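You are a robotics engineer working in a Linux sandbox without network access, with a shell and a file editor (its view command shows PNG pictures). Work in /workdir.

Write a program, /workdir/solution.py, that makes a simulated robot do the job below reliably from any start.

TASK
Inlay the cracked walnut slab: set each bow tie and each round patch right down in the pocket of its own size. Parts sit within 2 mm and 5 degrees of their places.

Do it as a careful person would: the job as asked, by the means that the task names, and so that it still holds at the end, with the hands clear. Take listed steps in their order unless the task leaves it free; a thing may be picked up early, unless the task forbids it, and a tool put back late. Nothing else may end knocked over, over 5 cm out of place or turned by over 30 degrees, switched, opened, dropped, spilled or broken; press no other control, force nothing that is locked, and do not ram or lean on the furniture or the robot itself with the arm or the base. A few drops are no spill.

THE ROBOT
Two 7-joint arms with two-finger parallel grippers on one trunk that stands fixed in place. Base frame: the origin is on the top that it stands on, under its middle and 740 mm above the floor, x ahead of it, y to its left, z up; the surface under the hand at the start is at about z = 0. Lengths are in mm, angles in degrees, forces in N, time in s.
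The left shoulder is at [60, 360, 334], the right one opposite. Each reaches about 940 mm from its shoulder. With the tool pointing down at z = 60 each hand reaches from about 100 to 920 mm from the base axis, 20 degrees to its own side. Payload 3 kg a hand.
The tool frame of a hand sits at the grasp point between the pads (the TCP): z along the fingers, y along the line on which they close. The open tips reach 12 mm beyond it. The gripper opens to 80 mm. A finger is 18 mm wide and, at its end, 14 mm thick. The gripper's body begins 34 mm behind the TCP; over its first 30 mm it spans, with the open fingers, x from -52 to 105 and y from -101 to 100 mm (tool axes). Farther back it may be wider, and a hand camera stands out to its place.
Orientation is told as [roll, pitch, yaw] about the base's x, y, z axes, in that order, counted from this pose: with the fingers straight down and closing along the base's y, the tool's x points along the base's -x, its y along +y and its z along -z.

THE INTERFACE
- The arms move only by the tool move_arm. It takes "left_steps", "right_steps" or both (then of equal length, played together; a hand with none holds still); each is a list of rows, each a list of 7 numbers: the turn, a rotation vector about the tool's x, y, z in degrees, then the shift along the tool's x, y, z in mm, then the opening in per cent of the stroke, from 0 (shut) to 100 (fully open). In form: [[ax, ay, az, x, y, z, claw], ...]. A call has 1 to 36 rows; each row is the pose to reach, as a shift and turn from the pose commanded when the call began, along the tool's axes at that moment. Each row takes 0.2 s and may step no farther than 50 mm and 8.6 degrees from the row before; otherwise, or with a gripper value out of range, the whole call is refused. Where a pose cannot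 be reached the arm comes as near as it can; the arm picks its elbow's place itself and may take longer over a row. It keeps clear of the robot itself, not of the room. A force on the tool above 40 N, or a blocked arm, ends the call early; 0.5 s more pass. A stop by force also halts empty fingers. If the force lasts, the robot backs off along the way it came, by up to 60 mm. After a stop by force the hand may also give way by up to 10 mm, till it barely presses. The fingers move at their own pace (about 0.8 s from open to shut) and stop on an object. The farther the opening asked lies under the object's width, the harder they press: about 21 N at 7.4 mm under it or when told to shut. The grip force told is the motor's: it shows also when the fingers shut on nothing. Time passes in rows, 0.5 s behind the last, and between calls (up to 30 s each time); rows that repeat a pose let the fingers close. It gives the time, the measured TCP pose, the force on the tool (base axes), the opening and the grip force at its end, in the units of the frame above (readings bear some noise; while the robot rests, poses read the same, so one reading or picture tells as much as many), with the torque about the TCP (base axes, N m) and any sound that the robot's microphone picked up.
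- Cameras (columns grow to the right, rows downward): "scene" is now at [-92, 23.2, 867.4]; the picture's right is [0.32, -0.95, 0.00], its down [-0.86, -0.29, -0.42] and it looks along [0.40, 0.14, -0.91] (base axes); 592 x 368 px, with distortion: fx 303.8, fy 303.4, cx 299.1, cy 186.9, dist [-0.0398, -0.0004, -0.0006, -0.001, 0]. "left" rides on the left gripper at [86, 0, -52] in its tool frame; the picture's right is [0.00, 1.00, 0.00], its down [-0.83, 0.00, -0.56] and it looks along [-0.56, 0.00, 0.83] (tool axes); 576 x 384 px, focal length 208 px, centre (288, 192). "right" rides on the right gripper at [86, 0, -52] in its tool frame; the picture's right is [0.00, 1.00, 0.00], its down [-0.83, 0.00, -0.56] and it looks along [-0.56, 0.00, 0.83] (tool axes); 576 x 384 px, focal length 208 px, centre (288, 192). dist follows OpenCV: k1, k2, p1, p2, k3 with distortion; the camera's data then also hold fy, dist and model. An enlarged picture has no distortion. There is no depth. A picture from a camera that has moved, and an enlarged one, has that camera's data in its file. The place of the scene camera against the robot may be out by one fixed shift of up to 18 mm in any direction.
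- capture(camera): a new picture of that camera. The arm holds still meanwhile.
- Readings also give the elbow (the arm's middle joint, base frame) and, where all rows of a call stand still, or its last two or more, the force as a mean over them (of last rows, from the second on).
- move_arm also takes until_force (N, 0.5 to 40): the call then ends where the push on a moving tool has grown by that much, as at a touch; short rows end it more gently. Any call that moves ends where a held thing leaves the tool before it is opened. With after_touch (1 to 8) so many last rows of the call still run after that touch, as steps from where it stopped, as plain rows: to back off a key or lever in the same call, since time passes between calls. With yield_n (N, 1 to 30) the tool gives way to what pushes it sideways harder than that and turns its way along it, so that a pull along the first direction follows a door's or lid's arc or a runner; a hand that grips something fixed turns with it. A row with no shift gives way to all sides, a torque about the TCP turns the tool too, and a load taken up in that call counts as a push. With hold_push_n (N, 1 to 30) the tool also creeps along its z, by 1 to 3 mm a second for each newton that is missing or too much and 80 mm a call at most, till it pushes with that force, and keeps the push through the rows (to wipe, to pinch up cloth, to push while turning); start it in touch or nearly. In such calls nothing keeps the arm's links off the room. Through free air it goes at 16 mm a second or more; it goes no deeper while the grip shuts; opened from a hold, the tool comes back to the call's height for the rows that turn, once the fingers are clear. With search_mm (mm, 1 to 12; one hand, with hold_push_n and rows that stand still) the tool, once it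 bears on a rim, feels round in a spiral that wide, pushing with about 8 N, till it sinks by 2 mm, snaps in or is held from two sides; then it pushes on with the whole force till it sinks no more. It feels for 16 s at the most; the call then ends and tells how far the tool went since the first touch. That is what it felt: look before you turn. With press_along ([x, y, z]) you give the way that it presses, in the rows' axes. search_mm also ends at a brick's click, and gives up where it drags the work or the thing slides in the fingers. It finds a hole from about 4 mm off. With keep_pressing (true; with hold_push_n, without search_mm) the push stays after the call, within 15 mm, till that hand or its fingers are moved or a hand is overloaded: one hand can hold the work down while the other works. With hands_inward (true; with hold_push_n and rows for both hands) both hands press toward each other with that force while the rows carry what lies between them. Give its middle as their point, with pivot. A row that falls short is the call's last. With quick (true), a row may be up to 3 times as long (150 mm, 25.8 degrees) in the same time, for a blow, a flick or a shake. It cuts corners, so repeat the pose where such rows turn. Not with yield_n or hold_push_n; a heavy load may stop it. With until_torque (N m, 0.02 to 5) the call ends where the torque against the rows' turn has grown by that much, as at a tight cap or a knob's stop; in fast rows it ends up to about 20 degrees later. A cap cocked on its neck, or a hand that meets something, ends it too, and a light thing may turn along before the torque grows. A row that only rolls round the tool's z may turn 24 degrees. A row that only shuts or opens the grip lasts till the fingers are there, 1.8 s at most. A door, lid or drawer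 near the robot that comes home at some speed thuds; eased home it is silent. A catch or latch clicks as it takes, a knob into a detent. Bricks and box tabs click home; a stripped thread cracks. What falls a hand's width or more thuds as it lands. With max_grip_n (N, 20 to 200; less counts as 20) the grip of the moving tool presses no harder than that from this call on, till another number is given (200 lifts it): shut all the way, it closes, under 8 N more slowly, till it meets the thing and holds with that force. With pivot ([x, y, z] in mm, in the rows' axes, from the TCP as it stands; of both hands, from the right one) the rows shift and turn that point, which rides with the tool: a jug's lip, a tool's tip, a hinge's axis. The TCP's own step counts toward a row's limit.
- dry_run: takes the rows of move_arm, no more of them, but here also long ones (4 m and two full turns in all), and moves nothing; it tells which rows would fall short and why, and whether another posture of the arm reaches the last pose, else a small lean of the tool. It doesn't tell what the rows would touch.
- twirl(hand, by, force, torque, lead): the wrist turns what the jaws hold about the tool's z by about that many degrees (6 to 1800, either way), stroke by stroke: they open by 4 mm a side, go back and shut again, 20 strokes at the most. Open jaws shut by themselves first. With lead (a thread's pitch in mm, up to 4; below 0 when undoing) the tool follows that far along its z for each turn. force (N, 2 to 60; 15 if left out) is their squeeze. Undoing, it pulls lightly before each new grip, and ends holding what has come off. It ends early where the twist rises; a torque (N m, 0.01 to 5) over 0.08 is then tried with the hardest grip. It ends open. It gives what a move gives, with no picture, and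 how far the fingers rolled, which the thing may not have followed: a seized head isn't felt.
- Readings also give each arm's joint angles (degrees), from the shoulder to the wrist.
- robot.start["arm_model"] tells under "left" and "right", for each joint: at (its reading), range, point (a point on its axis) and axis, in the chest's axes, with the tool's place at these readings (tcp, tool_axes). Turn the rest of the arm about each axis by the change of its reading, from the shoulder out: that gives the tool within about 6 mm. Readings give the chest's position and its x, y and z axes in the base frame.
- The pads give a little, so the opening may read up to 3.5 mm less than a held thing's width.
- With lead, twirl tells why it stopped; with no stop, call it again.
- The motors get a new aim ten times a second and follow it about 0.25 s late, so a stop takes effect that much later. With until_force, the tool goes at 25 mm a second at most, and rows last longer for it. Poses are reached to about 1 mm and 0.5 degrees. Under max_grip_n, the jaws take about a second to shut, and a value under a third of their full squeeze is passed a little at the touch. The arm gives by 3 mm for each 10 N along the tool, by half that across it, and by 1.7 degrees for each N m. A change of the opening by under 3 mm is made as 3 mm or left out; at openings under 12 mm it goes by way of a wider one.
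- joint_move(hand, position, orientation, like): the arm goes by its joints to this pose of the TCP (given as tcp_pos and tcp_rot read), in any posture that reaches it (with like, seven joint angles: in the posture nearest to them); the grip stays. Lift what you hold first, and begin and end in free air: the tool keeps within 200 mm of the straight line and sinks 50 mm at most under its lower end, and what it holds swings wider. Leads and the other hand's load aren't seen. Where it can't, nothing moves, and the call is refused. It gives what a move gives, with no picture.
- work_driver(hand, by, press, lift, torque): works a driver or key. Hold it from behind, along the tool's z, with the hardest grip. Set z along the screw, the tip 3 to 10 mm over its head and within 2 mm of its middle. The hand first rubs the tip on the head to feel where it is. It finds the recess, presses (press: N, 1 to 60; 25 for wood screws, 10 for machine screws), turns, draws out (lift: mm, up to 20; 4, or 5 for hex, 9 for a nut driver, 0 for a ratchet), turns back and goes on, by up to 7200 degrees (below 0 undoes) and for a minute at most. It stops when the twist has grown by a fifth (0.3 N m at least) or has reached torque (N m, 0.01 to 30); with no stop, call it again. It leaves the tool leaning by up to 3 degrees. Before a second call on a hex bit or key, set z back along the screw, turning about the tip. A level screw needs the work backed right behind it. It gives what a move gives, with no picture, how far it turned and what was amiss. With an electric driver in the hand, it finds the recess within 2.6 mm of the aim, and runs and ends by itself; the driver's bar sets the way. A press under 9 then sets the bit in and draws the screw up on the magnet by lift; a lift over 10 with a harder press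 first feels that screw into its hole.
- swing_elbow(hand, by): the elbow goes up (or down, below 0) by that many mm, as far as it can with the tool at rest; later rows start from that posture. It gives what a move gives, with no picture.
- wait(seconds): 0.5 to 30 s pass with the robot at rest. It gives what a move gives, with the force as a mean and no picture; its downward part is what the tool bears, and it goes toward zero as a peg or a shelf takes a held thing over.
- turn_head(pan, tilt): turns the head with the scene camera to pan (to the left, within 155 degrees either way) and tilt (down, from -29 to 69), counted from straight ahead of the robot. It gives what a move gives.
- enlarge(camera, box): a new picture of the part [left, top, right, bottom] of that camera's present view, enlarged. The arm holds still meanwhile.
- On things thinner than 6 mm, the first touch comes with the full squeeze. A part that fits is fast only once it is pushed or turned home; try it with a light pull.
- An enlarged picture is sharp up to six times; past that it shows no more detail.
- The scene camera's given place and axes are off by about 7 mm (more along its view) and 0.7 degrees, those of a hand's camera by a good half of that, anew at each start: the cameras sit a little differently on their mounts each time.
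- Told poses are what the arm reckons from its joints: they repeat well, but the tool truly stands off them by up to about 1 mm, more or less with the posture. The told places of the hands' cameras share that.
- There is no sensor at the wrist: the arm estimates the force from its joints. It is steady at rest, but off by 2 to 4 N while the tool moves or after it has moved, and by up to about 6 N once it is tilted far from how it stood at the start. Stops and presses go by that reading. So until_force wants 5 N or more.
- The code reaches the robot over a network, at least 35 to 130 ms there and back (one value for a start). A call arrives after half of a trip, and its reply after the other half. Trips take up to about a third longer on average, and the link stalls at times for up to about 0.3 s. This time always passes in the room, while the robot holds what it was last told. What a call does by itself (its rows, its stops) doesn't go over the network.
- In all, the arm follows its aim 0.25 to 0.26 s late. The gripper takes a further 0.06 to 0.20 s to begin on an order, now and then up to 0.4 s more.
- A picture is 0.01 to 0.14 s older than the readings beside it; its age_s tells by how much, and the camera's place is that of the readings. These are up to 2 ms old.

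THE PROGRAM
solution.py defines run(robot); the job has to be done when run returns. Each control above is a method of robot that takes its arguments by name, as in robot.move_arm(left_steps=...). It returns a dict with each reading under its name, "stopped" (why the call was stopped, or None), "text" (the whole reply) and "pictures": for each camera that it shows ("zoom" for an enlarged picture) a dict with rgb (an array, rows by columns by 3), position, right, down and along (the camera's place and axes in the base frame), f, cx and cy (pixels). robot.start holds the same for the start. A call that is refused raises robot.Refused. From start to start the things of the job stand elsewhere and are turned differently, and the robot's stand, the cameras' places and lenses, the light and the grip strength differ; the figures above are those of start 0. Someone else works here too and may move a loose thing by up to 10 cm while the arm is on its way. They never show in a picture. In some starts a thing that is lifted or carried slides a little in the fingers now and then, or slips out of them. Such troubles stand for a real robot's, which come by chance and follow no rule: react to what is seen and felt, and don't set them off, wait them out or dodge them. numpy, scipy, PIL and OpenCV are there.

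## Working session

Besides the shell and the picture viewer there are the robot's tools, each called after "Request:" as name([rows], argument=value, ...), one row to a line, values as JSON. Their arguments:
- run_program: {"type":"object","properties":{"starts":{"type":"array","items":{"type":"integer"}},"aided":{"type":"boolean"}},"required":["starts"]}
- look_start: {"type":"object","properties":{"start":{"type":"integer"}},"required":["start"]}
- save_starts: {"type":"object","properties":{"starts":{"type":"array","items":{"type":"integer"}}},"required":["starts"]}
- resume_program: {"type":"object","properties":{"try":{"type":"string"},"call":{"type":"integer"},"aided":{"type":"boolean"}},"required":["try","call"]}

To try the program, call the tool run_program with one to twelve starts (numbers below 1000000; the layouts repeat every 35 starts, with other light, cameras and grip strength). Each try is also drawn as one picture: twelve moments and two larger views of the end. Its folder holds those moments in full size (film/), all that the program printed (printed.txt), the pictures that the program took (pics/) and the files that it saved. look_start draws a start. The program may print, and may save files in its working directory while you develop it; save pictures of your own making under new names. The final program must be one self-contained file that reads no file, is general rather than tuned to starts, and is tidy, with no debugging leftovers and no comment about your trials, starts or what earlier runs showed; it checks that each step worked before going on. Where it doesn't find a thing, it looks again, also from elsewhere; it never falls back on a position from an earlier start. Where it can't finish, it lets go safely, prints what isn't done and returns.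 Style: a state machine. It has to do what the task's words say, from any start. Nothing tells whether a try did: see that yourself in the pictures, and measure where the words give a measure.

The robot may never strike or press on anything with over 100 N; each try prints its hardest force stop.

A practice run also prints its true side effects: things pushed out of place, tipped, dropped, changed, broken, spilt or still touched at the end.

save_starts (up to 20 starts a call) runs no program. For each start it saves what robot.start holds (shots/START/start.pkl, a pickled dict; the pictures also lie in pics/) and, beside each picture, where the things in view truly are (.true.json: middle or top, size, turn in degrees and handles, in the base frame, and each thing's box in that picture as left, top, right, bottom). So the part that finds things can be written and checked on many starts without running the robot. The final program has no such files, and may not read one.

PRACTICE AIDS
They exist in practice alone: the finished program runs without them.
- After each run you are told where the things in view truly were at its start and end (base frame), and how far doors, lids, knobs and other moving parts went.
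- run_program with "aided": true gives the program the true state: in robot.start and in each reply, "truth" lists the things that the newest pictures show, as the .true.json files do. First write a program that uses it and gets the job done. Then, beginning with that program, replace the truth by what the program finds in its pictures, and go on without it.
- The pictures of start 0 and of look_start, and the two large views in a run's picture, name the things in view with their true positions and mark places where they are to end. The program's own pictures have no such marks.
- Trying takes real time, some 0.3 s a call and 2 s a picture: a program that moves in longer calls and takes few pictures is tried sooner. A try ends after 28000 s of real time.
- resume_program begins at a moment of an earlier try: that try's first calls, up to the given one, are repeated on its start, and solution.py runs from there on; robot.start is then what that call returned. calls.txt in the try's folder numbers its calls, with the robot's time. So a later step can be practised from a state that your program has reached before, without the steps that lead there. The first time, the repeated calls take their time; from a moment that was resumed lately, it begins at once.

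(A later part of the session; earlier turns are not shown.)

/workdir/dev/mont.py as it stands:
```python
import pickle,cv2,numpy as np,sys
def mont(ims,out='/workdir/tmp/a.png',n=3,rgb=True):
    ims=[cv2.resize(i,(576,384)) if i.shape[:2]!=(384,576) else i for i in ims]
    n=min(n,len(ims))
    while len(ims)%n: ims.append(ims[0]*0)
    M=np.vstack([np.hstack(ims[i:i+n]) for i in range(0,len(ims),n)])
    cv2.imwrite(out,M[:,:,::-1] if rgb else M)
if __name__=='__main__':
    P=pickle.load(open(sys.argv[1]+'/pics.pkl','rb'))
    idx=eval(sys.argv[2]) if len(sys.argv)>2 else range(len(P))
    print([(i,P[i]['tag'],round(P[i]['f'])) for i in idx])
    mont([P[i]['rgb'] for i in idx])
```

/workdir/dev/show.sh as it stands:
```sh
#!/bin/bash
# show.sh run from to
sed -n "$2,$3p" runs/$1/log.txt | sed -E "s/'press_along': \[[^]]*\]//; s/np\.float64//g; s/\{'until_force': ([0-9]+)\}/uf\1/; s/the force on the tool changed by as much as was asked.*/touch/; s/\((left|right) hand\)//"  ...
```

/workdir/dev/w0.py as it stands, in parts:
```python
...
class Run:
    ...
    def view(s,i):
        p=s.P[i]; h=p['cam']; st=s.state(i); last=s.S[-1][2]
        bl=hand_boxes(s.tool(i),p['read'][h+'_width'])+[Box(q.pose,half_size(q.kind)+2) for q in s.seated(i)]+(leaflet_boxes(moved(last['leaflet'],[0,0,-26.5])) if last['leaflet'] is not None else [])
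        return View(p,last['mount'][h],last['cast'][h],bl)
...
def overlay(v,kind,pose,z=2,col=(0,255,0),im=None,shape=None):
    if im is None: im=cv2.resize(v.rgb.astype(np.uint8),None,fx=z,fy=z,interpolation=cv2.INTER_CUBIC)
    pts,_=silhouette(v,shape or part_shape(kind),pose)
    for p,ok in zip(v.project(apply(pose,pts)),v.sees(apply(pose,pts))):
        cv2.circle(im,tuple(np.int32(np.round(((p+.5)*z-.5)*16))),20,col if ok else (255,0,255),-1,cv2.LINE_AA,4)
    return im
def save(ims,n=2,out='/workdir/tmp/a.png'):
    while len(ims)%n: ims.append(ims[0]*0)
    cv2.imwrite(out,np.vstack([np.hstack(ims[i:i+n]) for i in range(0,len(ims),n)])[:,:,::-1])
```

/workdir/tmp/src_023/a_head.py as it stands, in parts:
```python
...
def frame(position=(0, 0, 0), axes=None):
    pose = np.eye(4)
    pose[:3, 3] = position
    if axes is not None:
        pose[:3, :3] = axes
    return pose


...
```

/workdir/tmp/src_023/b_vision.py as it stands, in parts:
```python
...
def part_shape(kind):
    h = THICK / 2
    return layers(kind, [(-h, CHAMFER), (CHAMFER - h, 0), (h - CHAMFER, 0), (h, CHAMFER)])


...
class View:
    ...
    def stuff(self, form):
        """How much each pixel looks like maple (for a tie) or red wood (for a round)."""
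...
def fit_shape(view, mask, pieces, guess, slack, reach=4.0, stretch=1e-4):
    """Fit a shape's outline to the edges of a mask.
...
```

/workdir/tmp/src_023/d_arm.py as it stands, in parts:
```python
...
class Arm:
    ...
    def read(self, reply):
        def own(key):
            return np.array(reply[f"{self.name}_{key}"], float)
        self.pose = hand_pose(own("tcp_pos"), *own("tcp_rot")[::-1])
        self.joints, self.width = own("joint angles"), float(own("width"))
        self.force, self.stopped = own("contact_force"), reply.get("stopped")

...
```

```bash
cd /workdir; cat > dev/s1.py <<'E'
import re,sys,numpy as np
n=0
for d in sys.argv[1:]:
    L=open(d+'/log.txt').read().split('\n')
    for i,l in enumerate(L):
        if l.startswith("== INSERT ('tie'"): n+=1; k=l[9:]; goal=np.array(eval(re.search(r'goal (\[.*?\])',L[i-1]).group(1)))
        if 'search_mm' in l:
            g=lambda s:(float(re.search(r' t([\d.]+) ',s).group(1)),)+tuple(np.array(eval(x)) for x in re.search(r'(\[[^][]*\]) (\[[^][]*\]) F (\[[^][]*\])',s).groups())
            a,b=g(L[i-1]),g(l); c,s=np.cos(np.radians(a[2][2])),np.sin(np.radians(a[2][2])); Rm=np.array([[c,s],[-s,c]])
            print(d[5:],k,'dt',round(b[0]-a[0],1),'touch-goal',(Rm@(a[1][:2]-goal[:2])).round(1),'end-goal',(Rm@(b[1][:2]-goal[:2])).round(1),'z',round(a[1][2]-goal[2],1),round(b[1][2]-goal[2],1),'dyaw',round(b[2][2]-a[2][2],1),'F',b[3],re.findall(r'hand\): (.{40})',l))
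print(n)
E
python3 dev/s1.py runs/018_* runs/022_* runs/023_*
```

```text
018_start11  ('tie', 96) dt 3.7 touch-goal [0.5 0.3] end-goal [ 0.3 -0.5] z 9.4 -1.1 dyaw 0.0 F [-0.2 -0.3  4.2] ['it sank and bears again, or is held from']
018_start11  ('tie', 60) dt 5.3 touch-goal [0.3 0.1] end-goal [-0.1 -0.5] z 8.5 -0.6 dyaw 0.2 F [-1.6  1.2 -0.2] ['it sank and bears again, or is held from']
018_start11  ('tie', 48) dt 6.5 touch-goal [-0.2 -0.1] end-goal [-0.7  0.1] z 9.3 0.0 dyaw 0.4 F [2.3 0.9 1.4] ['it sank and bears again, or is held from']
018_start11  ('tie', 48) dt 5.1 touch-goal [-217.2  172.1] end-goal [-216.5  172.1] z 9.5 -0.2 dyaw 0.5 F [ 1.2 -0.3  0.6] ['it sank and bears again, or is held from']
018_start11  ('tie', 48) dt 6.5 touch-goal [-46.1 -19. ] end-goal [-46.1 -18.8] z 11.7 3.0 dyaw 1.0 F [ 2.8  0.4 -0.3] ['it sank and bears again, or is held from']
018_start11  ('tie', 48) dt 8.6 touch-goal [78. 92.] end-goal [78.4 91.7] z 9.5 -1.0 dyaw 0.3 F [2.1 1.6 1.9] ['the force on the tool passed its limit a']
018_start13  ('tie', 96) dt 2.5 touch-goal [ 0.6 -0.3] end-goal [-0.4 -0.3] z 10.4 0.5 dyaw 0.1 F [-0.2  0.2  2.3] ['it sank and bears again, or is held from']
018_start13  ('tie', 84) dt 2.8 touch-goal [0.3 0.6] end-goal [-0.2 -0. ] z 9.3 -0.7 dyaw 0.2 F [-0.7 -1.3 -1.4] ['it sank and bears again, or is held from']
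018_start13  ('tie', 48) dt 4.7 touch-goal [209.7 245.6] end-goal [210.3 245.9] z 11.5 7.2 dyaw -0.2 F [-0.2 -0.9 -0.2] ['it sank and bears again, or is held from']
018_start13  ('tie', 48) dt 6.6 touch-goal [-106.2  305.6] end-goal [-106.8  306.3] z 12.2 3.3 dyaw 1.3 F [-0.2 -2.3 -0.2] ['it sank and bears again, or is held from']
018_start13  ('tie', 48) dt 2.8 touch-goal [ 61.3 144. ] end-goal [ 61.9 144.8] z 8.7 -1.6 dyaw -0.1 F [ 0.  -0.5  3.1] ['the force on the tool passed its limit a']
018_start13  ('tie', 48) dt 5.9 touch-goal [ 91.1 -35.6] end-goal [ 92.  -34.9] z 10.2 8.8 dyaw 0.4 F [ 0.1 -2.2  1.1] ['it sank and bears again, or is held from']
018_start13  ('tie', 48) dt 10.6 touch-goal [ 83.  -37.5] end-goal [ 87.1 -36.9] z 11.2 4.5 dyaw 0.6 F [ 0.6 -1.8  2.4] ['it sank and bears again, or is held from']
018_start15  ('tie', 84) dt 3.0 touch-goal [-0.1  0.2] end-goal [-0.7 -0. ] z 9.6 0.1 dyaw 0.0 F [-0.7 -0.2 -0.1] ['it sank and bears again, or is held from']
018_start15  ('tie', 72) dt 2.6 touch-goal [-0.1  0.3] end-goal [-0.6 -0.1] z 9.2 0.3 dyaw 0.1 F [ 0.4  1.6 -0.8] ['it sank and bears again, or is held from']
018_start15  ('tie', 48) dt 6.3 touch-goal [-0.1 -0.4] end-goal [-0.1  0.2] z 9.6 0.4 dyaw 0.5 F [-2.3  0.9  0.1] ['it sank and bears again, or is held from']
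018_start15  ('tie', 48) dt 5.6 touch-goal [-99. 259.] end-goal [-98.7 258.8] z 9.5 0.7 dyaw 0.8 F [ 1.5  2.2 -0.7] ['it sank and bears again, or is held from']
018_start15  ('tie', 48) dt 5.8 touch-goal [47.6 20. ] end-goal [48.  19.8] z 11.8 2.4 dyaw 0.4 F [-2.7 -0.3  5.6] ['it sank and bears again, or is held from']
018_start15  ('tie', 48) dt 7.8 touch-goal [  63.2 -232.4] end-goal [  64.1 -232.4] z 9.5 0.5 dyaw 0.1 F [-0.6  0.   1.8] ['it sank and bears again, or is held from']
018_start19  ('tie', 96) dt 2.9 touch-goal [-0.5  0.2] end-goal [-1.7 -0.3] z 9.7 3.5 dyaw 0.2 F [1.1 1.  2.5] ['it sank and bears again, or is held from']
018_start19  ('tie', 84) dt 2.6 touch-goal [-0.   0.3] end-goal [-0.1 -0.3] z 9.6 0.0 dyaw 0.1 F [ 1.6 -0.5  1.2] ['it sank and bears again, or is held from']
018_start19  ('tie', 72) dt 12.0 touch-goal [-0.1  0.1] end-goal [-2.3 -0.2] z 9.7 0.9 dyaw 0.3 F [ 0.4 -0.1  0.6] ['it sank and bears again, or is held from']
018_start19  ('tie', 60) dt 3.0 touch-goal [-0.6  0. ] end-goal [-0.1 -0.1] z 9.3 0.2 dyaw -0.3 F [-0.2 -0.4  5.6] ['it sank and bears again, or is held from']
018_start19  ('tie', 48) dt 2.8 touch-goal [ 0.3 -0.1] end-goal [ 0.4 -0.6] z 9.2 -0.1 dyaw -1.3 F [ 0.1 -0.7  2.6] ['it sank and bears again, or is held from']
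018_start19  ('tie', 48) dt 5.6 touch-goal [169.1 220.5] end-goal [168.6 220.2] z 7.9 -0.7 dyaw 2.3 F [ 0.3 -0.2  1.2] ['it sank and bears again, or is held from']
018_start23  ('tie', 72) dt 3.5 touch-goal [-0.9  0.1] end-goal [-0.6 -0.3] z 7.5 -1.1 dyaw 0.0 F [0.6 0.4 2. ] ['it sank and bears again, or is held from']
018_start23  ('tie', 48) dt 7.3 touch-goal [-0.2  0. ] end-goal [ 0.3 -0.3] z 9.5 0.2 dyaw 0.0 F [ 0.6 -0.9  1. ] ['it sank and bears again, or is held from']
018_start23  ('tie', 48) dt 12.3 touch-goal [-118.1   21.2] end-goal [-119.1   21.2] z 9.7 -1.0 dyaw -0.6 F [ 0.6 -1.1  1. ] ['it sank and bears again, or is held from']
018_start23  ('tie', 48) dt 5.5 touch-goal [   6.9 -113. ] end-goal [   7.3 -113.3] z 12.3 3.6 dyaw 0.8 F [0.6 0.3 2.5] ['it sank and bears again, or is held from']
018_start29  ('tie', 84) dt 17.7 touch-goal [-0.4  0.2] end-goal [-1.  -0.3] z 9.2 0.1 dyaw 0.9 F [9.5 3.1 3.2] []
018_start29  ('tie', 72) dt 8.2 touch-goal [ 0.  -0.3] end-goal [-0.4 -0.2] z 9.3 0.4 dyaw -0.5 F [ 2.1 -0.6  2.4] ['it sank and bears again, or is held from']
018_start29  ('tie', 60) dt 5.0 touch-goal [0.1 1. ] end-goal [ 1.1 -0.5] z 10.1 -0.3 dyaw -0.1 F [-0.5 -3.   0.7] ['it sank and bears again, or is held from']
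018_start29  ('tie', 48) dt 8.3 touch-goal [ 0.2 -0. ] end-goal [-0.2  0.4] z 9.6 0.3 dyaw 0.3 F [-0.3  0.4  0. ] ['it sank and bears again, or is held from']
018_start29  ('tie', 48) dt 3.8 touch-goal [-0.2 -0.6] end-goal [-0.2 -0.6] z 9.9 0.3 dyaw 1.7 F [-0.2  0.   1.5] ['it sank and bears again, or is held from']
018_start29  ('tie', 48) dt 8.8 touch-goal [ -23.2 -119.6] end-goal [ -22.4 -119.7] z 9.8 0.0 dyaw 0.2 F [1.8 1.5 3.3] ['it sank and bears again, or is held from']
018_start29  ('tie', 48) dt 6.2 touch-goal [ -7.4 112.4] end-goal [ -8.1 113.1] z 10.0 1.4 dyaw 1.0 F [0.  1.5 2. ] ['it sank and bears again, or is held from']
018_start29  ('tie', 48) dt 2.7 touch-goal [-164.6 -175.6] end-goal [-164.  -175.6] z 9.5 0.2 dyaw 0.0 F [-0.7  0.3  2.2] ['it sank and bears again, or is held from']
018_start3  ('tie', 72) dt 2.5 touch-goal [0.5 0.3] end-goal [-0.3  0.1] z 10.4 1.0 dyaw 0.3 F [ 0.1 -0.6  2.2] ['it sank and bears again, or is held from']
018_start3  ('tie', 48) dt 5.8 touch-goal [-100.8  258. ] end-goal [-100.1  257.7] z 9.5 0.6 dyaw 0.7 F [ 0.1 -0.2  1.7] ['it sank and bears again, or is held from']
018_start3  ('tie', 48) dt 2.6 touch-goal [52.6 -7.2] end-goal [52.4 -7.3] z 12.6 3.5 dyaw 0.6 F [0.  0.  2.5] ['it sank and bears again, or is held from']
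018_start3  ('tie', 48) dt 10.9 touch-goal [110.    8.3] end-goal [114.2   8. ] z 11.1 4.3 dyaw 0.5 F [-0.1  0.6  0.7] ['it sank and bears again, or is held from']
018_start3  ('tie', 48) dt 9.9 touch-goal [107.5   5.8] end-goal [111.1   5.6] z 8.2 2.5 dyaw 0.7 F [-2.7  0.2  2.7] ['it sank and bears again, or is held from']
018_start30  ('tie', 84) dt 7.3 touch-goal [-0.4  0. ] end-goal [-0.2 -0.1] z 8.9 0.2 dyaw -0.1 F [0.3 0.1 1.5] ['it sank and bears again, or is held from']
018_start30  ('tie', 72) dt 5.5 touch-goal [-0.2  0. ] end-goal [ 0.1 -0.6] z 9.2 -0.1 dyaw -0.4 F [-0.7  0.5 -1. ] ['it sank and bears again, or is held from']
018_start30  ('tie', 48) dt 2.8 touch-goal [-244.  214.] end-goal [-243.9  213.9] z 9.2 -0.2 dyaw -0.1 F [ 0.3 -0.1  1.1] ['it sank and bears again, or is held from']
018_start30  ('tie', 48) dt 5.7 touch-goal [124.4  93.1] end-goal [127.4  93.4] z 9.2 2.3 dyaw 0.6 F [ 0.6 -0.6 -2.1] ['it sank and bears again, or is held from']
022_start14  ('tie', 84) dt 3.2 touch-goal [-0.2 -0.6] end-goal [-0.2  0.3] z 8.9 -0.4 dyaw 0.1 F [-0.7 -3.   0.9] ['it sank and bears again, or is held from']
022_start14  ('tie', 48) dt 7.7 touch-goal [-0.3 -0.2] end-goal [-0.1  1.4] z 11.3 1.2 dyaw 3.0 F [-0.2  0.3  1.2] ['it sank and bears again, or is held from']
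022_start14  ('tie', 48) dt 6.1 touch-goal [ 0.3 -0.4] end-goal [-0.3  0.3] z 9.4 0.3 dyaw -0.3 F [-0.7 -0.7  0.3] ['it sank and bears again, or is held from']
022_start18  ('tie', 72) dt 17.8 touch-goal [-0.3 -0.3] end-goal [-0.3 -0.1] z 9.5 0.3 dyaw -0.2 F [-2.8  9.2 15.2] []
022_start18  ('tie', 48) dt 2.3 touch-goal [-0.1 -0. ] end-goal [-0.1 -0.1] z 9.6 0.5 dyaw -0.5 F [-0.2  1.6  3.6] ['it sank and bears again, or is held from']
022_start21  ('tie', 96) dt 3.4 touch-goal [0.5 0.6] end-goal [-0.9  0.9] z 9.6 0.2 dyaw -0.3 F [0.6 0.2 3.6] ['it sank and bears again, or is held from']
022_start21  ('tie', 48) dt 7.3 touch-goal [ 0.1 -0.2] end-goal [0. 0.] z 9.2 0.5 dyaw -0.4 F [-0.6 -0.6  0.5] ['it sank and bears again, or is held from']
022_start21  ('tie', 48) dt 6.9 touch-goal [0. 0.] end-goal [ 0.2 -0.5] z 9.1 0.6 dyaw -0.5 F [ 1.2 -0.4  2.4] ['it sank and bears again, or is held from']
022_start22  ('tie', 96) dt 3.2 touch-goal [0.4 0.3] end-goal [-0.3  0.1] z 9.3 -0.4 dyaw 0.1 F [ 0.5 -0.9  0.4] ['it sank and bears again, or is held from']
022_start22  ('tie', 84) dt 4.1 touch-goal [0.8 0.1] end-goal [-0.8  0.2] z 10.0 0.4 dyaw 0.1 F [ 1.  -1.1 -0.3] ['it sank and bears again, or is held from']
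022_start22  ('tie', 72) dt 7.2 touch-goal [-0.4  0.7] end-goal [-0.2 -0.3] z 9.5 -0.2 dyaw 0.1 F [-1.   0.3  3.7] ['it sank and bears again, or is held from']
022_start22  ('tie', 72) dt 2.9 touch-goal [ 0.4 -0.1] end-goal [-0.1  0. ] z 9.6 -0.2 dyaw -0.3 F [ 0.1 -0.5  0.9] ['it sank and bears again, or is held from']
022_start22  ('tie', 60) dt 4.0 touch-goal [-0.7 -0.2] end-goal [-0.1  0.8] z 10.1 0.4 dyaw 0.6 F [ 2.6  0.8 -0.1] ['it sank and bears again, or is held from']
022_start22  ('tie', 48) dt 3.7 touch-goal [-0.5 -0.6] end-goal [-0.6 -0.5] z 9.9 0.5 dyaw 1.9 F [ 0.5 -1.9  4.5] ['it sank and bears again, or is held from']
022_start24  ('tie', 96) dt 10.0 touch-goal [0.6 0.7] end-goal [ 1.9 -0.4] z 9.5 -0.8 dyaw -0.6 F [-0.3 -1.1  2.9] ['it sank and bears again, or is held from']
022_start24  ('tie', 84) dt 3.5 touch-goal [-0.1 -0.3] end-goal [-0.3 -0.2] z 11.2 1.5 dyaw -0.1 F [ 1.7 -0.6  1.4] ['it sank and bears again, or is held from']
022_start24  ('tie', 60) dt 6.0 touch-goal [-0.6 -0.2] end-goal [ 0.  -0.4] z 8.1 -0.8 dyaw -0.1 F [ 0.4 -1.   2.9] ['it sank and bears again, or is held from']
022_start24  ('tie', 48) dt 5.3 touch-goal [-0.4 -0.2] end-goal [-2.3  2.7] z 9.6 9.4 dyaw -0.7 F [-3.8 -1.5  3.1] ['it sank and bears again, or is held from']
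022_start24  ('tie', 48) dt 7.8 touch-goal [0.4 0.2] end-goal [ 3.  -3.2] z 9.5 9.3 dyaw -2.9 F [-1.4 -1.   4.9] ['it sank and bears again, or is held from']
022_start24  ('tie', 48) dt 6.0 touch-goal [ 0.5 -0.6] end-goal [-0.5 -1.1] z 9.6 -0.1 dyaw -3.0 F [-0.5  0.7  3.3] ['it sank and bears again, or is held from']
022_start24  ('tie', 48) dt 3.0 touch-goal [-0.6  0.1] end-goal [ 0.1 -0.2] z 9.5 0.0 dyaw -0.1 F [2.9 1.8 1.8] ['it sank and bears again, or is held from']
022_start25  ('tie', 96) dt 2.7 touch-goal [ 0.2 -0.5] end-goal [ 0.9 -0.2] z 9.2 -0.2 dyaw 0.0 F [-1.1 -2.3  0.5] ['it sank and bears again, or is held from']
022_start25  ('tie', 60) dt 6.8 touch-goal [-0.1 -0.6] end-goal [1.2 0.7] z 9.3 -0.6 dyaw 0.2 F [-0.8 -0.4  1.4] ['it sank and bears again, or is held from']
022_start25  ('tie', 60) dt 7.5 touch-goal [-0.3  0.1] end-goal [-0.5 -0.3] z 10.8 1.3 dyaw 0.2 F [-0.9 -1.4  1.3] ['it sank and bears again, or is held from']
022_start26  ('tie', 96) dt 2.7 touch-goal [-0.4 -0.2] end-goal [-0.2  0.9] z 10.1 0.5 dyaw 0.2 F [-0.1  1.3  2. ] ['it sank and bears again, or is held from']
022_start26  ('tie', 72) dt 3.1 touch-goal [0.3 0.1] end-goal [0.5 0.6] z 9.2 0.3 dyaw -0.1 F [-0.1 -0.3 -1.5] ['it sank and bears again, or is held from']
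022_start31  ('tie', 96) dt 3.4 touch-goal [-0.  -0.1] end-goal [-0.8 -0.1] z 9.9 -0.2 dyaw 0.1 F [0.7 1.6 2.6] ['it sank and bears again, or is held from']
022_start31  ('tie', 84) dt 3.0 touch-goal [ 0.5 -0.6] end-goal [-0.1 -0.5] z 9.7 0.3 dyaw -0.6 F [ 1.3  0.8 -0.1] ['it sank and bears again, or is held from']
022_start31  ('tie', 72) dt 6.2 touch-goal [-0.  -0.1] end-goal [-0.5 -0.4] z 9.8 0.6 dyaw -0.1 F [0.8 1.6 1.3] ['it sank and bears again, or is held from']
022_start31  ('tie', 60) dt 2.3 touch-goal [0.2 0. ] end-goal [ 0.  -0.1] z 9.6 0.4 dyaw -0.4 F [0.2 1.7 2.6] ['it sank and bears again, or is held from']
022_start31  ('tie', 48) dt 7.5 touch-goal [-1.2 -0.4] end-goal [0.6 0. ] z 10.2 -0.2 dyaw 0.3 F [1.4 0.3 0.4] ['it sank and bears again, or is held from']
022_start34  ('tie', 96) dt 4.1 touch-goal [-0.4  0.3] end-goal [-0.7 -0.4] z 9.7 0.4 dyaw -0.1 F [3.4 0.9 4.2] ['it sank and bears again, or is held from']
022_start34  ('tie', 84) dt 3.1 touch-goal [0.1 0.8] end-goal [-0.1  0.2] z 9.7 -0.1 dyaw 0.1 F [ 3.3 -2.2  5.6] ['it sank and bears again, or is held from']
022_start34  ('tie', 72) dt 6.8 touch-goal [-0.5 -0. ] end-goal [0.1 0.1] z 9.9 0.7 dyaw -0.5 F [-0.1 -1.2  2.5] ['it sank and bears again, or is held from']
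022_start34  ('tie', 60) dt 2.4 touch-goal [0. 0.] end-goal [ 0.1 -0.3] z 9.9 0.6 dyaw 0.1 F [-0.1 -0.1  2.4] ['it sank and bears again, or is held from']
022_start34  ('tie', 48) dt 17.7 touch-goal [-0.  -0.3] end-goal [-2.2  1.5] z 9.6 0.4 dyaw 0.4 F [  7.7 -11.4   5.3] []
022_start34  ('tie', 48) dt 7.2 touch-goal [-0.2 -0.1] end-goal [-0.7 -0.2] z 9.0 0.4 dyaw 0.1 F [ 5.4 -1.2  1.2] ['it sank and bears again, or is held from']
022_start4  ('tie', 96) dt 4.0 touch-goal [0.  0.1] end-goal [-1.4  0. ] z 10.1 0.7 dyaw -0.3 F [-1.8  0.2 -1.9] ['it sank and bears again, or is held from']
022_start4  ('tie', 72) dt 2.8 touch-goal [-0.7 -0.7] end-goal [-0.1 -0.1] z 10.5 1.0 dyaw -0.6 F [ 0.5  2.2 -0.2] ['it sank and bears again, or is held from']
022_start4  ('tie', 60) dt 3.0 touch-goal [-0.5  0.7] end-goal [-0.1 -0. ] z 9.9 0.2 dyaw 0.5 F [-1.6 -0.1 -1.4] ['it sank and bears again, or is held from']
022_start4  ('tie', 48) dt 2.9 touch-goal [0.  0.3] end-goal [-0.4 -0. ] z 9.8 1.1 dyaw -0.6 F [2.1 1.  1.2] ['it sank and bears again, or is held from']
022_start7  ('tie', 96) dt 4.0 touch-goal [0.8 0.5] end-goal [-0.1  0.2] z 9.3 0.1 dyaw 0.3 F [0.2 1.  1.2] ['it sank and bears again, or is held from']
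022_start7  ('tie', 84) dt 6.8 touch-goal [-0.7  0.1] end-goal [0.4 0.3] z 7.1 0.7 dyaw 0.1 F [ 0.6 -0.1  1.3] ['it sank and bears again, or is held from']
022_start7  ('tie', 48) dt 3.0 touch-goal [-0.1  0.3] end-goal [-0.7  0.3] z 10.4 1.0 dyaw -0.1 F [-0.2  1.   3.5] ['it sank and bears again, or is held from']
022_start8  ('tie', 60) dt 8.0 touch-goal [-0.6  0.4] end-goal [ 0.  -0.4] z 10.2 0.6 dyaw -0.3 F [-0.5 -0.1  0.2] ['it sank and bears again, or is held from']
023_start36  ('tie', 96) dt 2.9 touch-goal [-0.1  0.4] end-goal [-0.5 -0.3] z 9.5 0.0 dyaw 0.2 F [-1.4 -2.4  0.4] ['it sank and bears again, or is held from']
023_start36  ('tie', 84) dt 4.5 touch-goal [0.8 0.6] end-goal [-0.7 -0.1] z 11.2 0.6 dyaw -0.1 F [ 2.2 -2.2 -0.6] ['it sank and bears again, or is held from']
023_start36  ('tie', 60) dt 2.4 touch-goal [-0.5  0.5] end-goal [-0.2  0.3] z 10.4 1.0 dyaw 0.4 F [-0.9 -1.4  2.1] ['it sank and bears again, or is held from']
023_start36  ('tie', 60) dt 3.1 touch-goal [ 1.  -0.3] end-goal [0.2 0.3] z 10.5 1.0 dyaw 0.0 F [ 0.5 -2.2  0.3] ['it sank and bears again, or is held from']
023_start36  ('tie', 48) dt 17.6 touch-goal [-0.6 -0.1] end-goal [ 0.6 -0.8] z 9.9 1.5 dyaw -0.5 F [  1.1 -16.6   3.8] []
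023_start40  ('tie', 60) dt 2.8 touch-goal [-0.   0.2] end-goal [0.3 0.1] z 9.7 0.4 dyaw -0.4 F [0.8 0.4 0.7] ['it sank and bears again, or is held from']
023_start40  ('tie', 48) dt 6.5 touch-goal [-0.6 -0.2] end-goal [0.3 0.5] z 9.8 0.4 dyaw 0.3 F [1.4 0.5 1. ] ['it sank and bears again, or is held from']
023_start44  ('tie', 48) dt 3.2 touch-goal [0.9 0.6] end-goal [ 0.6 -0.2] z 9.0 -0.7 dyaw 0.0 F [-0.8  0.5  1.6] ['it sank and bears again, or is held from']
023_start44  ('tie', 48) dt 2.9 touch-goal [0.7 0.4] end-goal [0.8 0.6] z 8.7 -0.7 dyaw 0.0 F [-0.2 -0.9  0.2] ['it sank and bears again, or is held from']
023_start45  ('tie', 96) dt 5.3 touch-goal [0.4 0.5] end-goal [1.  0.3] z 8.9 -0.2 dyaw 0.2 F [-0.1 -0.5  0.9] ['it sank and bears again, or is held from']
023_start45  ('tie', 84) dt 3.3 touch-goal [-0.1 -0.7] end-goal [ 0.1 -0.7] z 9.0 -0.2 dyaw 0.1 F [-0.3  1.1  3.1] ['it sank and bears again, or is held from']
023_start47  ('tie', 96) dt 2.7 touch-goal [-0.1  0.4] end-goal [-0.4  0.3] z 11.9 3.3 dyaw 0.0 F [ 1.5 -0.3  2.4] ['it sank and bears again, or is held from']
023_start47  ('tie', 72) dt 17.6 touch-goal [-0.3 -0.4] end-goal [1.1 1.1] z 8.3 -1.2 dyaw -0.1 F [1.2 2.6 4.2] []
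023_start47  ('tie', 72) dt 6.2 touch-goal [-0.3 -0.5] end-goal [-0.7 -0.4] z 9.4 0.6 dyaw -0.2 F [0.6 0.4 1.7] ['it sank and bears again, or is held from']
023_start51  ('tie', 96) dt 2.8 touch-goal [-0.8  0.5] end-goal [-0.7  0.3] z 9.6 0.3 dyaw 0.1 F [-0.4 -0.3 -0.1] ['it sank and bears again, or is held from']
023_start51  ('tie', 84) dt 2.9 touch-goal [0.3 0. ] end-goal [-0.6  0.2] z 9.3 -0.2 dyaw -0.3 F [ 0.3 -2.3  4.2] ['it sank and bears again, or is held from']
023_start51  ('tie', 72) dt 2.5 touch-goal [ 0.4 -0.4] end-goal [-0.1 -0.1] z 9.6 0.3 dyaw 0.1 F [ 0.7 -1.  -1.2] ['it sank and bears again, or is held from']
023_start51  ('tie', 48) dt 6.7 touch-goal [ 0.2 -0. ] end-goal [0.  0.1] z 9.5 0.5 dyaw 0.1 F [ 1.6 -1.5  2.2] ['it sank and bears again, or is held from']
023_start52  ('tie', 84) dt 2.7 touch-goal [0.1 0.3] end-goal [-0.5 -0.1] z 9.4 0.1 dyaw 0.2 F [-0.4  2.1  0.3] ['it sank and bears again, or is held from']
023_start52  ('tie', 72) dt 6.0 touch-goal [0.  0.2] end-goal [-0.7 -0. ] z 9.3 0.0 dyaw -0.6 F [ 0.9 -0.2  0.6] ['it sank and bears again, or is held from']
023_start52  ('tie', 60) dt 6.5 touch-goal [-0.5 -0. ] end-goal [-0.1  0. ] z 9.3 0.0 dyaw 0.0 F [0.8 1.7 1. ] ['it sank and bears again, or is held from']
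023_start52  ('tie', 48) dt 3.0 touch-goal [-0.7  0. ] end-goal [0.3 0.1] z 9.4 0.1 dyaw -0.1 F [-0.5  0.2  1.4] ['it sank and bears again, or is held from']
023_start55  ('tie', 84) dt 5.8 touch-goal [-0.2 -0.1] end-goal [-0.6  0.7] z 8.9 0.0 dyaw -0.4 F [0.5 2.6 0.9] ['it sank and bears again, or is held from']
023_start55  ('tie', 72) dt 3.1 touch-goal [0.6 0.2] end-goal [ 0.3 -0.2] z 9.1 0.0 dyaw -0.1 F [-1.6  0.9  4.3] ['it sank and bears again, or is held from']
023_start55  ('tie', 60) dt 6.1 touch-goal [1.  0.4] end-goal [-0.3 -0.5] z 9.6 -0.3 dyaw -0.1 F [-0.9  4.7  1.6] ['it sank and bears again, or is held from']
023_start55  ('tie', 48) dt 2.7 touch-goal [-0.5  0.3] end-goal [ 0.2 -0.6] z 9.4 0.1 dyaw 0.1 F [ 0.4 -0.5  2.7] ['it sank and bears again, or is held from']
023_start55  ('tie', 48) dt 3.0 touch-goal [ 0.7 -0.1] end-goal [0.4 0.2] z 9.0 -1.0 dyaw 0.0 F [0.1 0.7 1.7] ['it sank and bears again, or is held from']
023_start62  ('tie', 84) dt 3.1 touch-goal [-0.6 -0.1] end-goal [-1.5  0. ] z 7.0 0.1 dyaw -0.2 F [ 2.4  1.5 -0.2] ['it sank and bears again, or is held from']
023_start62  ('tie', 60) dt 5.8 touch-goal [ 0.3 -0.1] end-goal [-0.2 -0.5] z 9.5 0.3 dyaw -0.2 F [-0.3  0.7  0.4] ['it sank and bears again, or is held from']
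023_start62  ('tie', 48) dt 9.7 touch-goal [-0.4  0.2] end-goal [ 2.5 -0.4] z 9.6 0.7 dyaw -0.8 F [-1.3 -0.4  1.2] ['it sank and bears again, or is held from']
023_start63  ('tie', 96) dt 2.6 touch-goal [-0.8 -0.2] end-goal [-0.5 -0.1] z 9.4 0.5 dyaw -0.4 F [-0.9  0.1  1. ] ['it sank and bears again, or is held from']
023_start63  ('tie', 84) dt 3.0 touch-goal [-0.9 -0. ] end-goal [-0.1  0.1] z 9.7 0.5 dyaw 0.3 F [0.3 0.5 1.1] ['it sank and bears again, or is held from']
023_start63  ('tie', 60) dt 4.5 touch-goal [0.4 0.3] end-goal [-0.3 -0.2] z 10.3 0.6 dyaw 0.0 F [-0.3  0.1  1.7] ['it sank and bears again, or is held from']
023_start63  ('tie', 48) dt 3.2 touch-goal [0.3 0.4] end-goal [-0.   0.1] z 9.5 0.1 dyaw 0.1 F [-1.5  1.1  1.6] ['it sank and bears again, or is held from']
023_start67  ('tie', 60) dt 4.1 touch-goal [0.6 0.3] end-goal [0.5 0.6] z 9.3 -0.4 dyaw 0.0 F [ 1.1 -1.3  1.1] ['it sank and bears again, or is held from']
023_start67  ('tie', 48) dt 12.8 touch-goal [0.7 0.1] end-goal [ 0.1 -1.1] z 9.9 0.2 dyaw -0.9 F [-0.2  1.8  1.2] ['it sank and bears again, or is held from']
023_start67  ('tie', 48) dt 5.0 touch-goal [-0.4  0.2] end-goal [-1.3  0.2] z 7.3 2.6 dyaw -0.3 F [ 1.3 -0.6  2.8] ['it sank and bears again, or is held from']
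023_start68  ('tie', 72) dt 2.6 touch-goal [ 0.3 -0.1] end-goal [ 0.1 -0.4] z 8.2 -0.6 dyaw -0.1 F [-3.3  2.1  1.8] ['it sank and bears again, or is held from']
023_start68  ('tie', 48) dt 3.7 touch-goal [0.2 0.8] end-goal [ 0.1 -0.4] z 10.3 0.3 dyaw 0.5 F [-1.6  2.1  2.2] ['it sank and bears again, or is held from']
261
```

```bash
cd /workdir; dev/show.sh 023_start52 127 141 170; dev/show.sh 023_start52 158 180 170 | grep -v "joint [lr]  "; echo; dev/show.sh 023_start40 160 182 150; echo; dev/show.sh 023_start45 530 622 170 | grep -v "joint [lr]  " | grep -v "move_"
```

```text
  pocket [355.1, 355.7, 39.0, 4.0] goal [355.8, 356.7, 52.3, -176.1]
== INSERT ('tie', 96)
#99 t139.1 move_ l  [355.3, 356.4, 81.7] [0.0, 0.2, 4.0] F [0.4, 0.8, 0.3] w 18.7 q [110, 11, -94, 171, 48, 16, -28] 
#100 t140.1 move_ l uf12 [356.7, 357.2, 69.9] [0.2, -0.3, 3.9] F [-0.5, 0.2, 1.2] w 18.7 q [88, 8, -73, 170, 47, 10, -28] 
#101 t142.1 move_ l uf7 [355.7, 356.6, 52.3] [0.0, 0.1, 3.9] F [-0.1, -0.5, 1.5] w 18.7 q [66, 13, -48, 167, 64, 11, -41] ['stopped in row 6 : touch
#102 t143.2 wait r {'seconds': 0.6} [490.6, -619.1, 430.7] [-0.1, 0.2, -30.0] F [-0.5, -0.1, 0.8] w 80.0 q [-30, -11, 0, 116, 0, 75, -1] 
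#103 t144.4 move_ l  [355.7, 356.5, 52.2] [0.0, 0.1, 3.9] F [0.1, -0.5, 0.8] w 28.8 q [66, 13, -48, 167, 64, 11, -41] 
#104 t145.4 move_ l  [355.7, 356.5, 77.7] [0.0, 0.1, 4.0] F [0.1, 0.2, -0.5] w 28.8 q [106, 8, -92, 171, 42, 12, -24] 
== PRESS ('tie', 96)
#105 t147.5 move_ l  [355.8, 357.5, 77.8] [0.0, 0.1, 4.0] F [0.5, 0.1, -0.3] w 0.0 q [106, 8, -92, 171, 42, 12, -24] 
#106 t150.0 move_ l uf8 [355.3, 356.2, 62.3] [0.0, 0.1, 4.0] F [0.0, 0.1, 2.1] w 0.0 q [75, 9, -59, 169, 52, 10, -32] ['stopped in row 9 : touch
#107 t151.1 move_ l {'hold_push_n': 13, } [355.3, 356.2, 64.1] [0.0, 0.1, 3.9] F [0.4, 0.9, -0.2] w 0.0 q [77, 8, -62, 170, 49, 10, -30] 
#108 t152.4 move_ l  [354.7, 356.4, 96.6] [-0.1, -0.1, 3.9] F [-0.5, -0.6, -1.6] w 0.0 q [122, 17, -105, 171, 52, 21, -30] 
96 mm bow tie: stands 2.1 mm off its seat
== RECOVER ('tie', 96)
#127 enlarge right pic33
#136 enlarge left pic34

  inhand [ 0.   0.9 13.3] [ 0.001 -0.004 -1.   ]
== CARRY ('tie', 84)
#123 t180.8 joint l  [305.7, 543.8, 62.2] [-1.0, -7.9, 47.4] F [1.3, 1.1, -0.3] w 16.8 q [-55, 14, 35, 158, 108, -11, -83] 
#124 t182.2 joint l  [376.5, 515.6, 70.7] [-3.6, -11.0, 33.4] F [0.8, 1.2, 0.0] w 16.8 q [-35, 10, 23, 160, 80, -5, -60] 
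#125 t183.6 joint l  [426.1, 447.4, 83.5] [-5.3, -9.6, 18.9] F [0.6, 0.5, 0.1] w 16.8 q [-12, 7, 8, 161, 51, 2, -37] 
#126 t185.0 joint l  [435.5, 363.3, 93.7] [-4.9, -5.1, 5.1] F [0.9, 1.1, 0.5] w 16.8 q [-1, 3, 4, 163, 24, 10, -16] 
#127 t186.7 joint l  [410.9, 291.9, 99.6] [-0.4, -0.1, -7.8] F [-0.1, 1.2, 0.4] w 16.8 q [5, 0, 6, 164, 2, 16, 2] 
#128 t187.8 wait r {'seconds': 0.6} [490.1, -618.5, 429.4] [0.0, -0.1, -29.9] F [0.6, 0.1, 0.6] w 0.0 q [-28, -11, -2, 116, 0, 74, -1] 
84 mm bow tie: no way to the pocket
== CARRY ('tie', 84)
#129 t189.7 joint l  [410.9, 291.8, 99.6] [-0.4, -0.1, -7.8] F [-0.1, 1.1, 0.5] w 16.8 q [5, 0, 6, 164, 1, 16, 2] 
#130 t190.9 wait r {'seconds': 0.6} [490.1, -618.5, 429.4] [0.0, -0.1, -29.9] F [0.6, 0.1, 0.6] w 0.0 q [-28, -11, -2, 116, 0, 74, -1] 
84 mm bow tie: no way to the pocket
== CARRY ('tie', 84)
#131 t192.9 joint l  [459.4, 312.7, 107.6] [-14.7, -2.3, 51.5] F [0.8, 2.2, 0.2] w 16.8 q [-8, 4, 22, 160, 50, 3, 16] 
#132 joint_move REFUSED it found no way there; nothing moved
#133 t194.2 wait r {'seconds': 0.6} [490.1, -618.5, 429.4] [0.0, -0.1, -29.9] F [0.8, -0.3, 0.4] w 0.0 q [-28, -11, -3, 116, 0, 74, -1] 
#134 t196.0 joint l  [449.0, 343.8, 106.6] [-17.8, 2.9, 92.2] F [1.1, 1.6, -0.9] w 16.8 q [-23, 8, 40, 157, 82, -8, 25] 
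#135 t197.5 joint l  [394.8, 349.9, 108.6] [-11.6, 6.4, 133.0] F [0.5, 1.8, 0.3] w 16.8 q [-39, 11, 58, 153, 118, -19, 30] 
#136 t199.1 joint l  [319.3, 305.6, 129.6] [-0.4, -0.1, 171.9] F [0.5, 1.0, -0.4] w 16.8 q [-58, 15, 79, 151, 149, -30, 41] 
#137 t200.5 joint l  [320.3, 305.8, 100.3] [0.1, 0.1, 172.0] F [0.5, 0.9, -1.0] w 16.8 q [-38, 15, 58, 151, 148, -24, 41] 
== AIM ('tie', 84)
#138 enlarge left pic28

#368 enlarge left pic61
  fit fit_part [ 154.1 -195.1   10.4] -0.0 seen 1.0 agree 1.0 scale 1.0
== PICK ('round', 30)
#373 enlarge left pic62
  fit measure_in_hand [ 163.9 -195.3   49.7] 0.1 seen 0.66 agree 0.63 scale 1.0
  fit measure_in_hand [ 163.9 -195.3   49.7] 0.1 seen 0.67 agree 0.62 scale 1.0
  fit measure_in_hand [ 163.9 -195.3   49.7] 0.1 seen 0.67 agree 0.62 scale 1.0
  fit measure_in_hand [ 163.8 -195.3   49.6] 0.1 seen 0.66 agree 0.63 scale 1.0
  inhand [ 3.9 -0.  13.8] [-0.255  0.    -0.967]
== SET_DOWN ('round', 30)
#375 enlarge left pic63
  fit measure_in_hand [ 199.2 -201.8   65.5] 0.1 seen 0.64 agree 0.62 scale 1.0
  fit measure_in_hand [ 199.2 -201.8   65.5] 0.1 seen 0.64 agree 0.62 scale 1.0
  fit measure_in_hand [ 199.3 -201.8   65.6] 0.1 seen 0.63 agree 0.61 scale 1.0
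  fit measure_in_hand [ 199.2 -201.8   65.5] 0.1 seen 0.64 agree 0.62 scale 1.0
#378 t511.4 wait r {'seconds': 0.6} [490.7, -619.5, 430.0] [0.0, 0.2, -29.9] F [-0.3, 0.5, 1.0] w 0.0 q [-28, -10, -2, 116, 0, 75, -1] 
== CHOOSE ('round', 30)
== EXAMINE ('round', 30)
#386 enlarge left pic64
#390 enlarge left pic65
#393 enlarge left pic66
#395 enlarge left pic67
  strays [] leaflet [680.7, 106.2, 26.5, 89.5]
  parts 4 [(30, [199.9, -202.2, 10.5, -178.6]), (25, [388.4, -146.5, 10.4, 0.0]), (20, [500.5, 579.1, 10.5, 0.0]), (20, [175.7, 592.6, 10.5, 0.0])]
== CHOOSE ('round', 30)
  way left [199.9, -202.2, 23.5, 1.4] tilt 0 cost 5 w 30 46 taker None
== APPROACH ('round', 30)
#398 enlarge left pic68
  fit fit_part [ 200.4 -201.7   10.5] -178.6 seen 1.0 agree 1.0 scale 1.0
== PICK ('round', 30)
#403 enlarge left pic69
  fit measure_in_hand [ 199.5 -201.7   50.8] -179.1 seen 0.62 agree 0.57 scale 1.0
  fit measure_in_hand [ 199.5 -201.7   50.9] -179.1 seen 0.61 agree 0.56 scale 1.0
  fit measure_in_hand [ 199.8 -201.7   51.2] -179.1 seen 0.61 agree 0.56 scale 1.0
  fit measure_in_hand [ 199.5 -201.7   50.7] -179.2 seen 0.62 agree 0.57 scale 1.0
  inhand [-0.1  0.  14. ] [ 0. -0. -1.]
== SET_DOWN ('round', 30)
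#405 enlarge left pic70
  fit measure_in_hand [ 199.2 -201.2   66. ] 179.9 seen 0.61 agree 0.56 scale 1.0
  fit measure_in_hand [ 199.2 -201.2   66. ] 179.9 seen 0.61 agree 0.56 scale 1.0
  fit measure_in_hand [ 199.4 -201.2   66.3] 179.9 seen 0.61 agree 0.56 scale 1.0
  fit measure_in_hand [ 198.8 -201.3   65.6] 179.8 seen 0.61 agree 0.58 scale 1.0
#408 t550.3 wait r {'seconds': 0.6} [490.7, -619.5, 430.0] [0.0, 0.2, -29.9] F [-0.2, 0.3, 1.0] w 0.0 q [-28, -10, -2, 116, 0, 75, -1] 
== CHOOSE ('round', 30)
== EXAMINE ('round', 30)
#416 enlarge left pic71
#420 enlarge left pic72
#423 enlarge left pic73
#425 enlarge left pic74
  strays [] leaflet [680.7, 106.2, 26.5, 89.5]
```

```bash
cd /workdir; cat > dev/r5.py <<'E'
exec(open('/workdir/dev/w0.py').read())
R=Run('023_start45'); kind=('round',30)
ims=[]
for i,p in ((62,[163.9,-195.3,49.7]),(69,[199.5,-201.7,50.8])):
    v=R.view(i)
    f=fit_shape(v,v.stuff('round'),part_shape(kind),frame(p),[3,2,3,3,6,0],4); print(f.seen,f.agree)
    ims.append(overlay(v,kind,f.pose,z=1))
    m=np.uint8(v.stuff('round')*255); ims.append(np.dstack([m]*3))
save(ims,2)
E
python3 dev/r5.py
```

```text
0.6555555555555556 0.6271186440677966
0.6222222222222222 0.5714285714285714
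```

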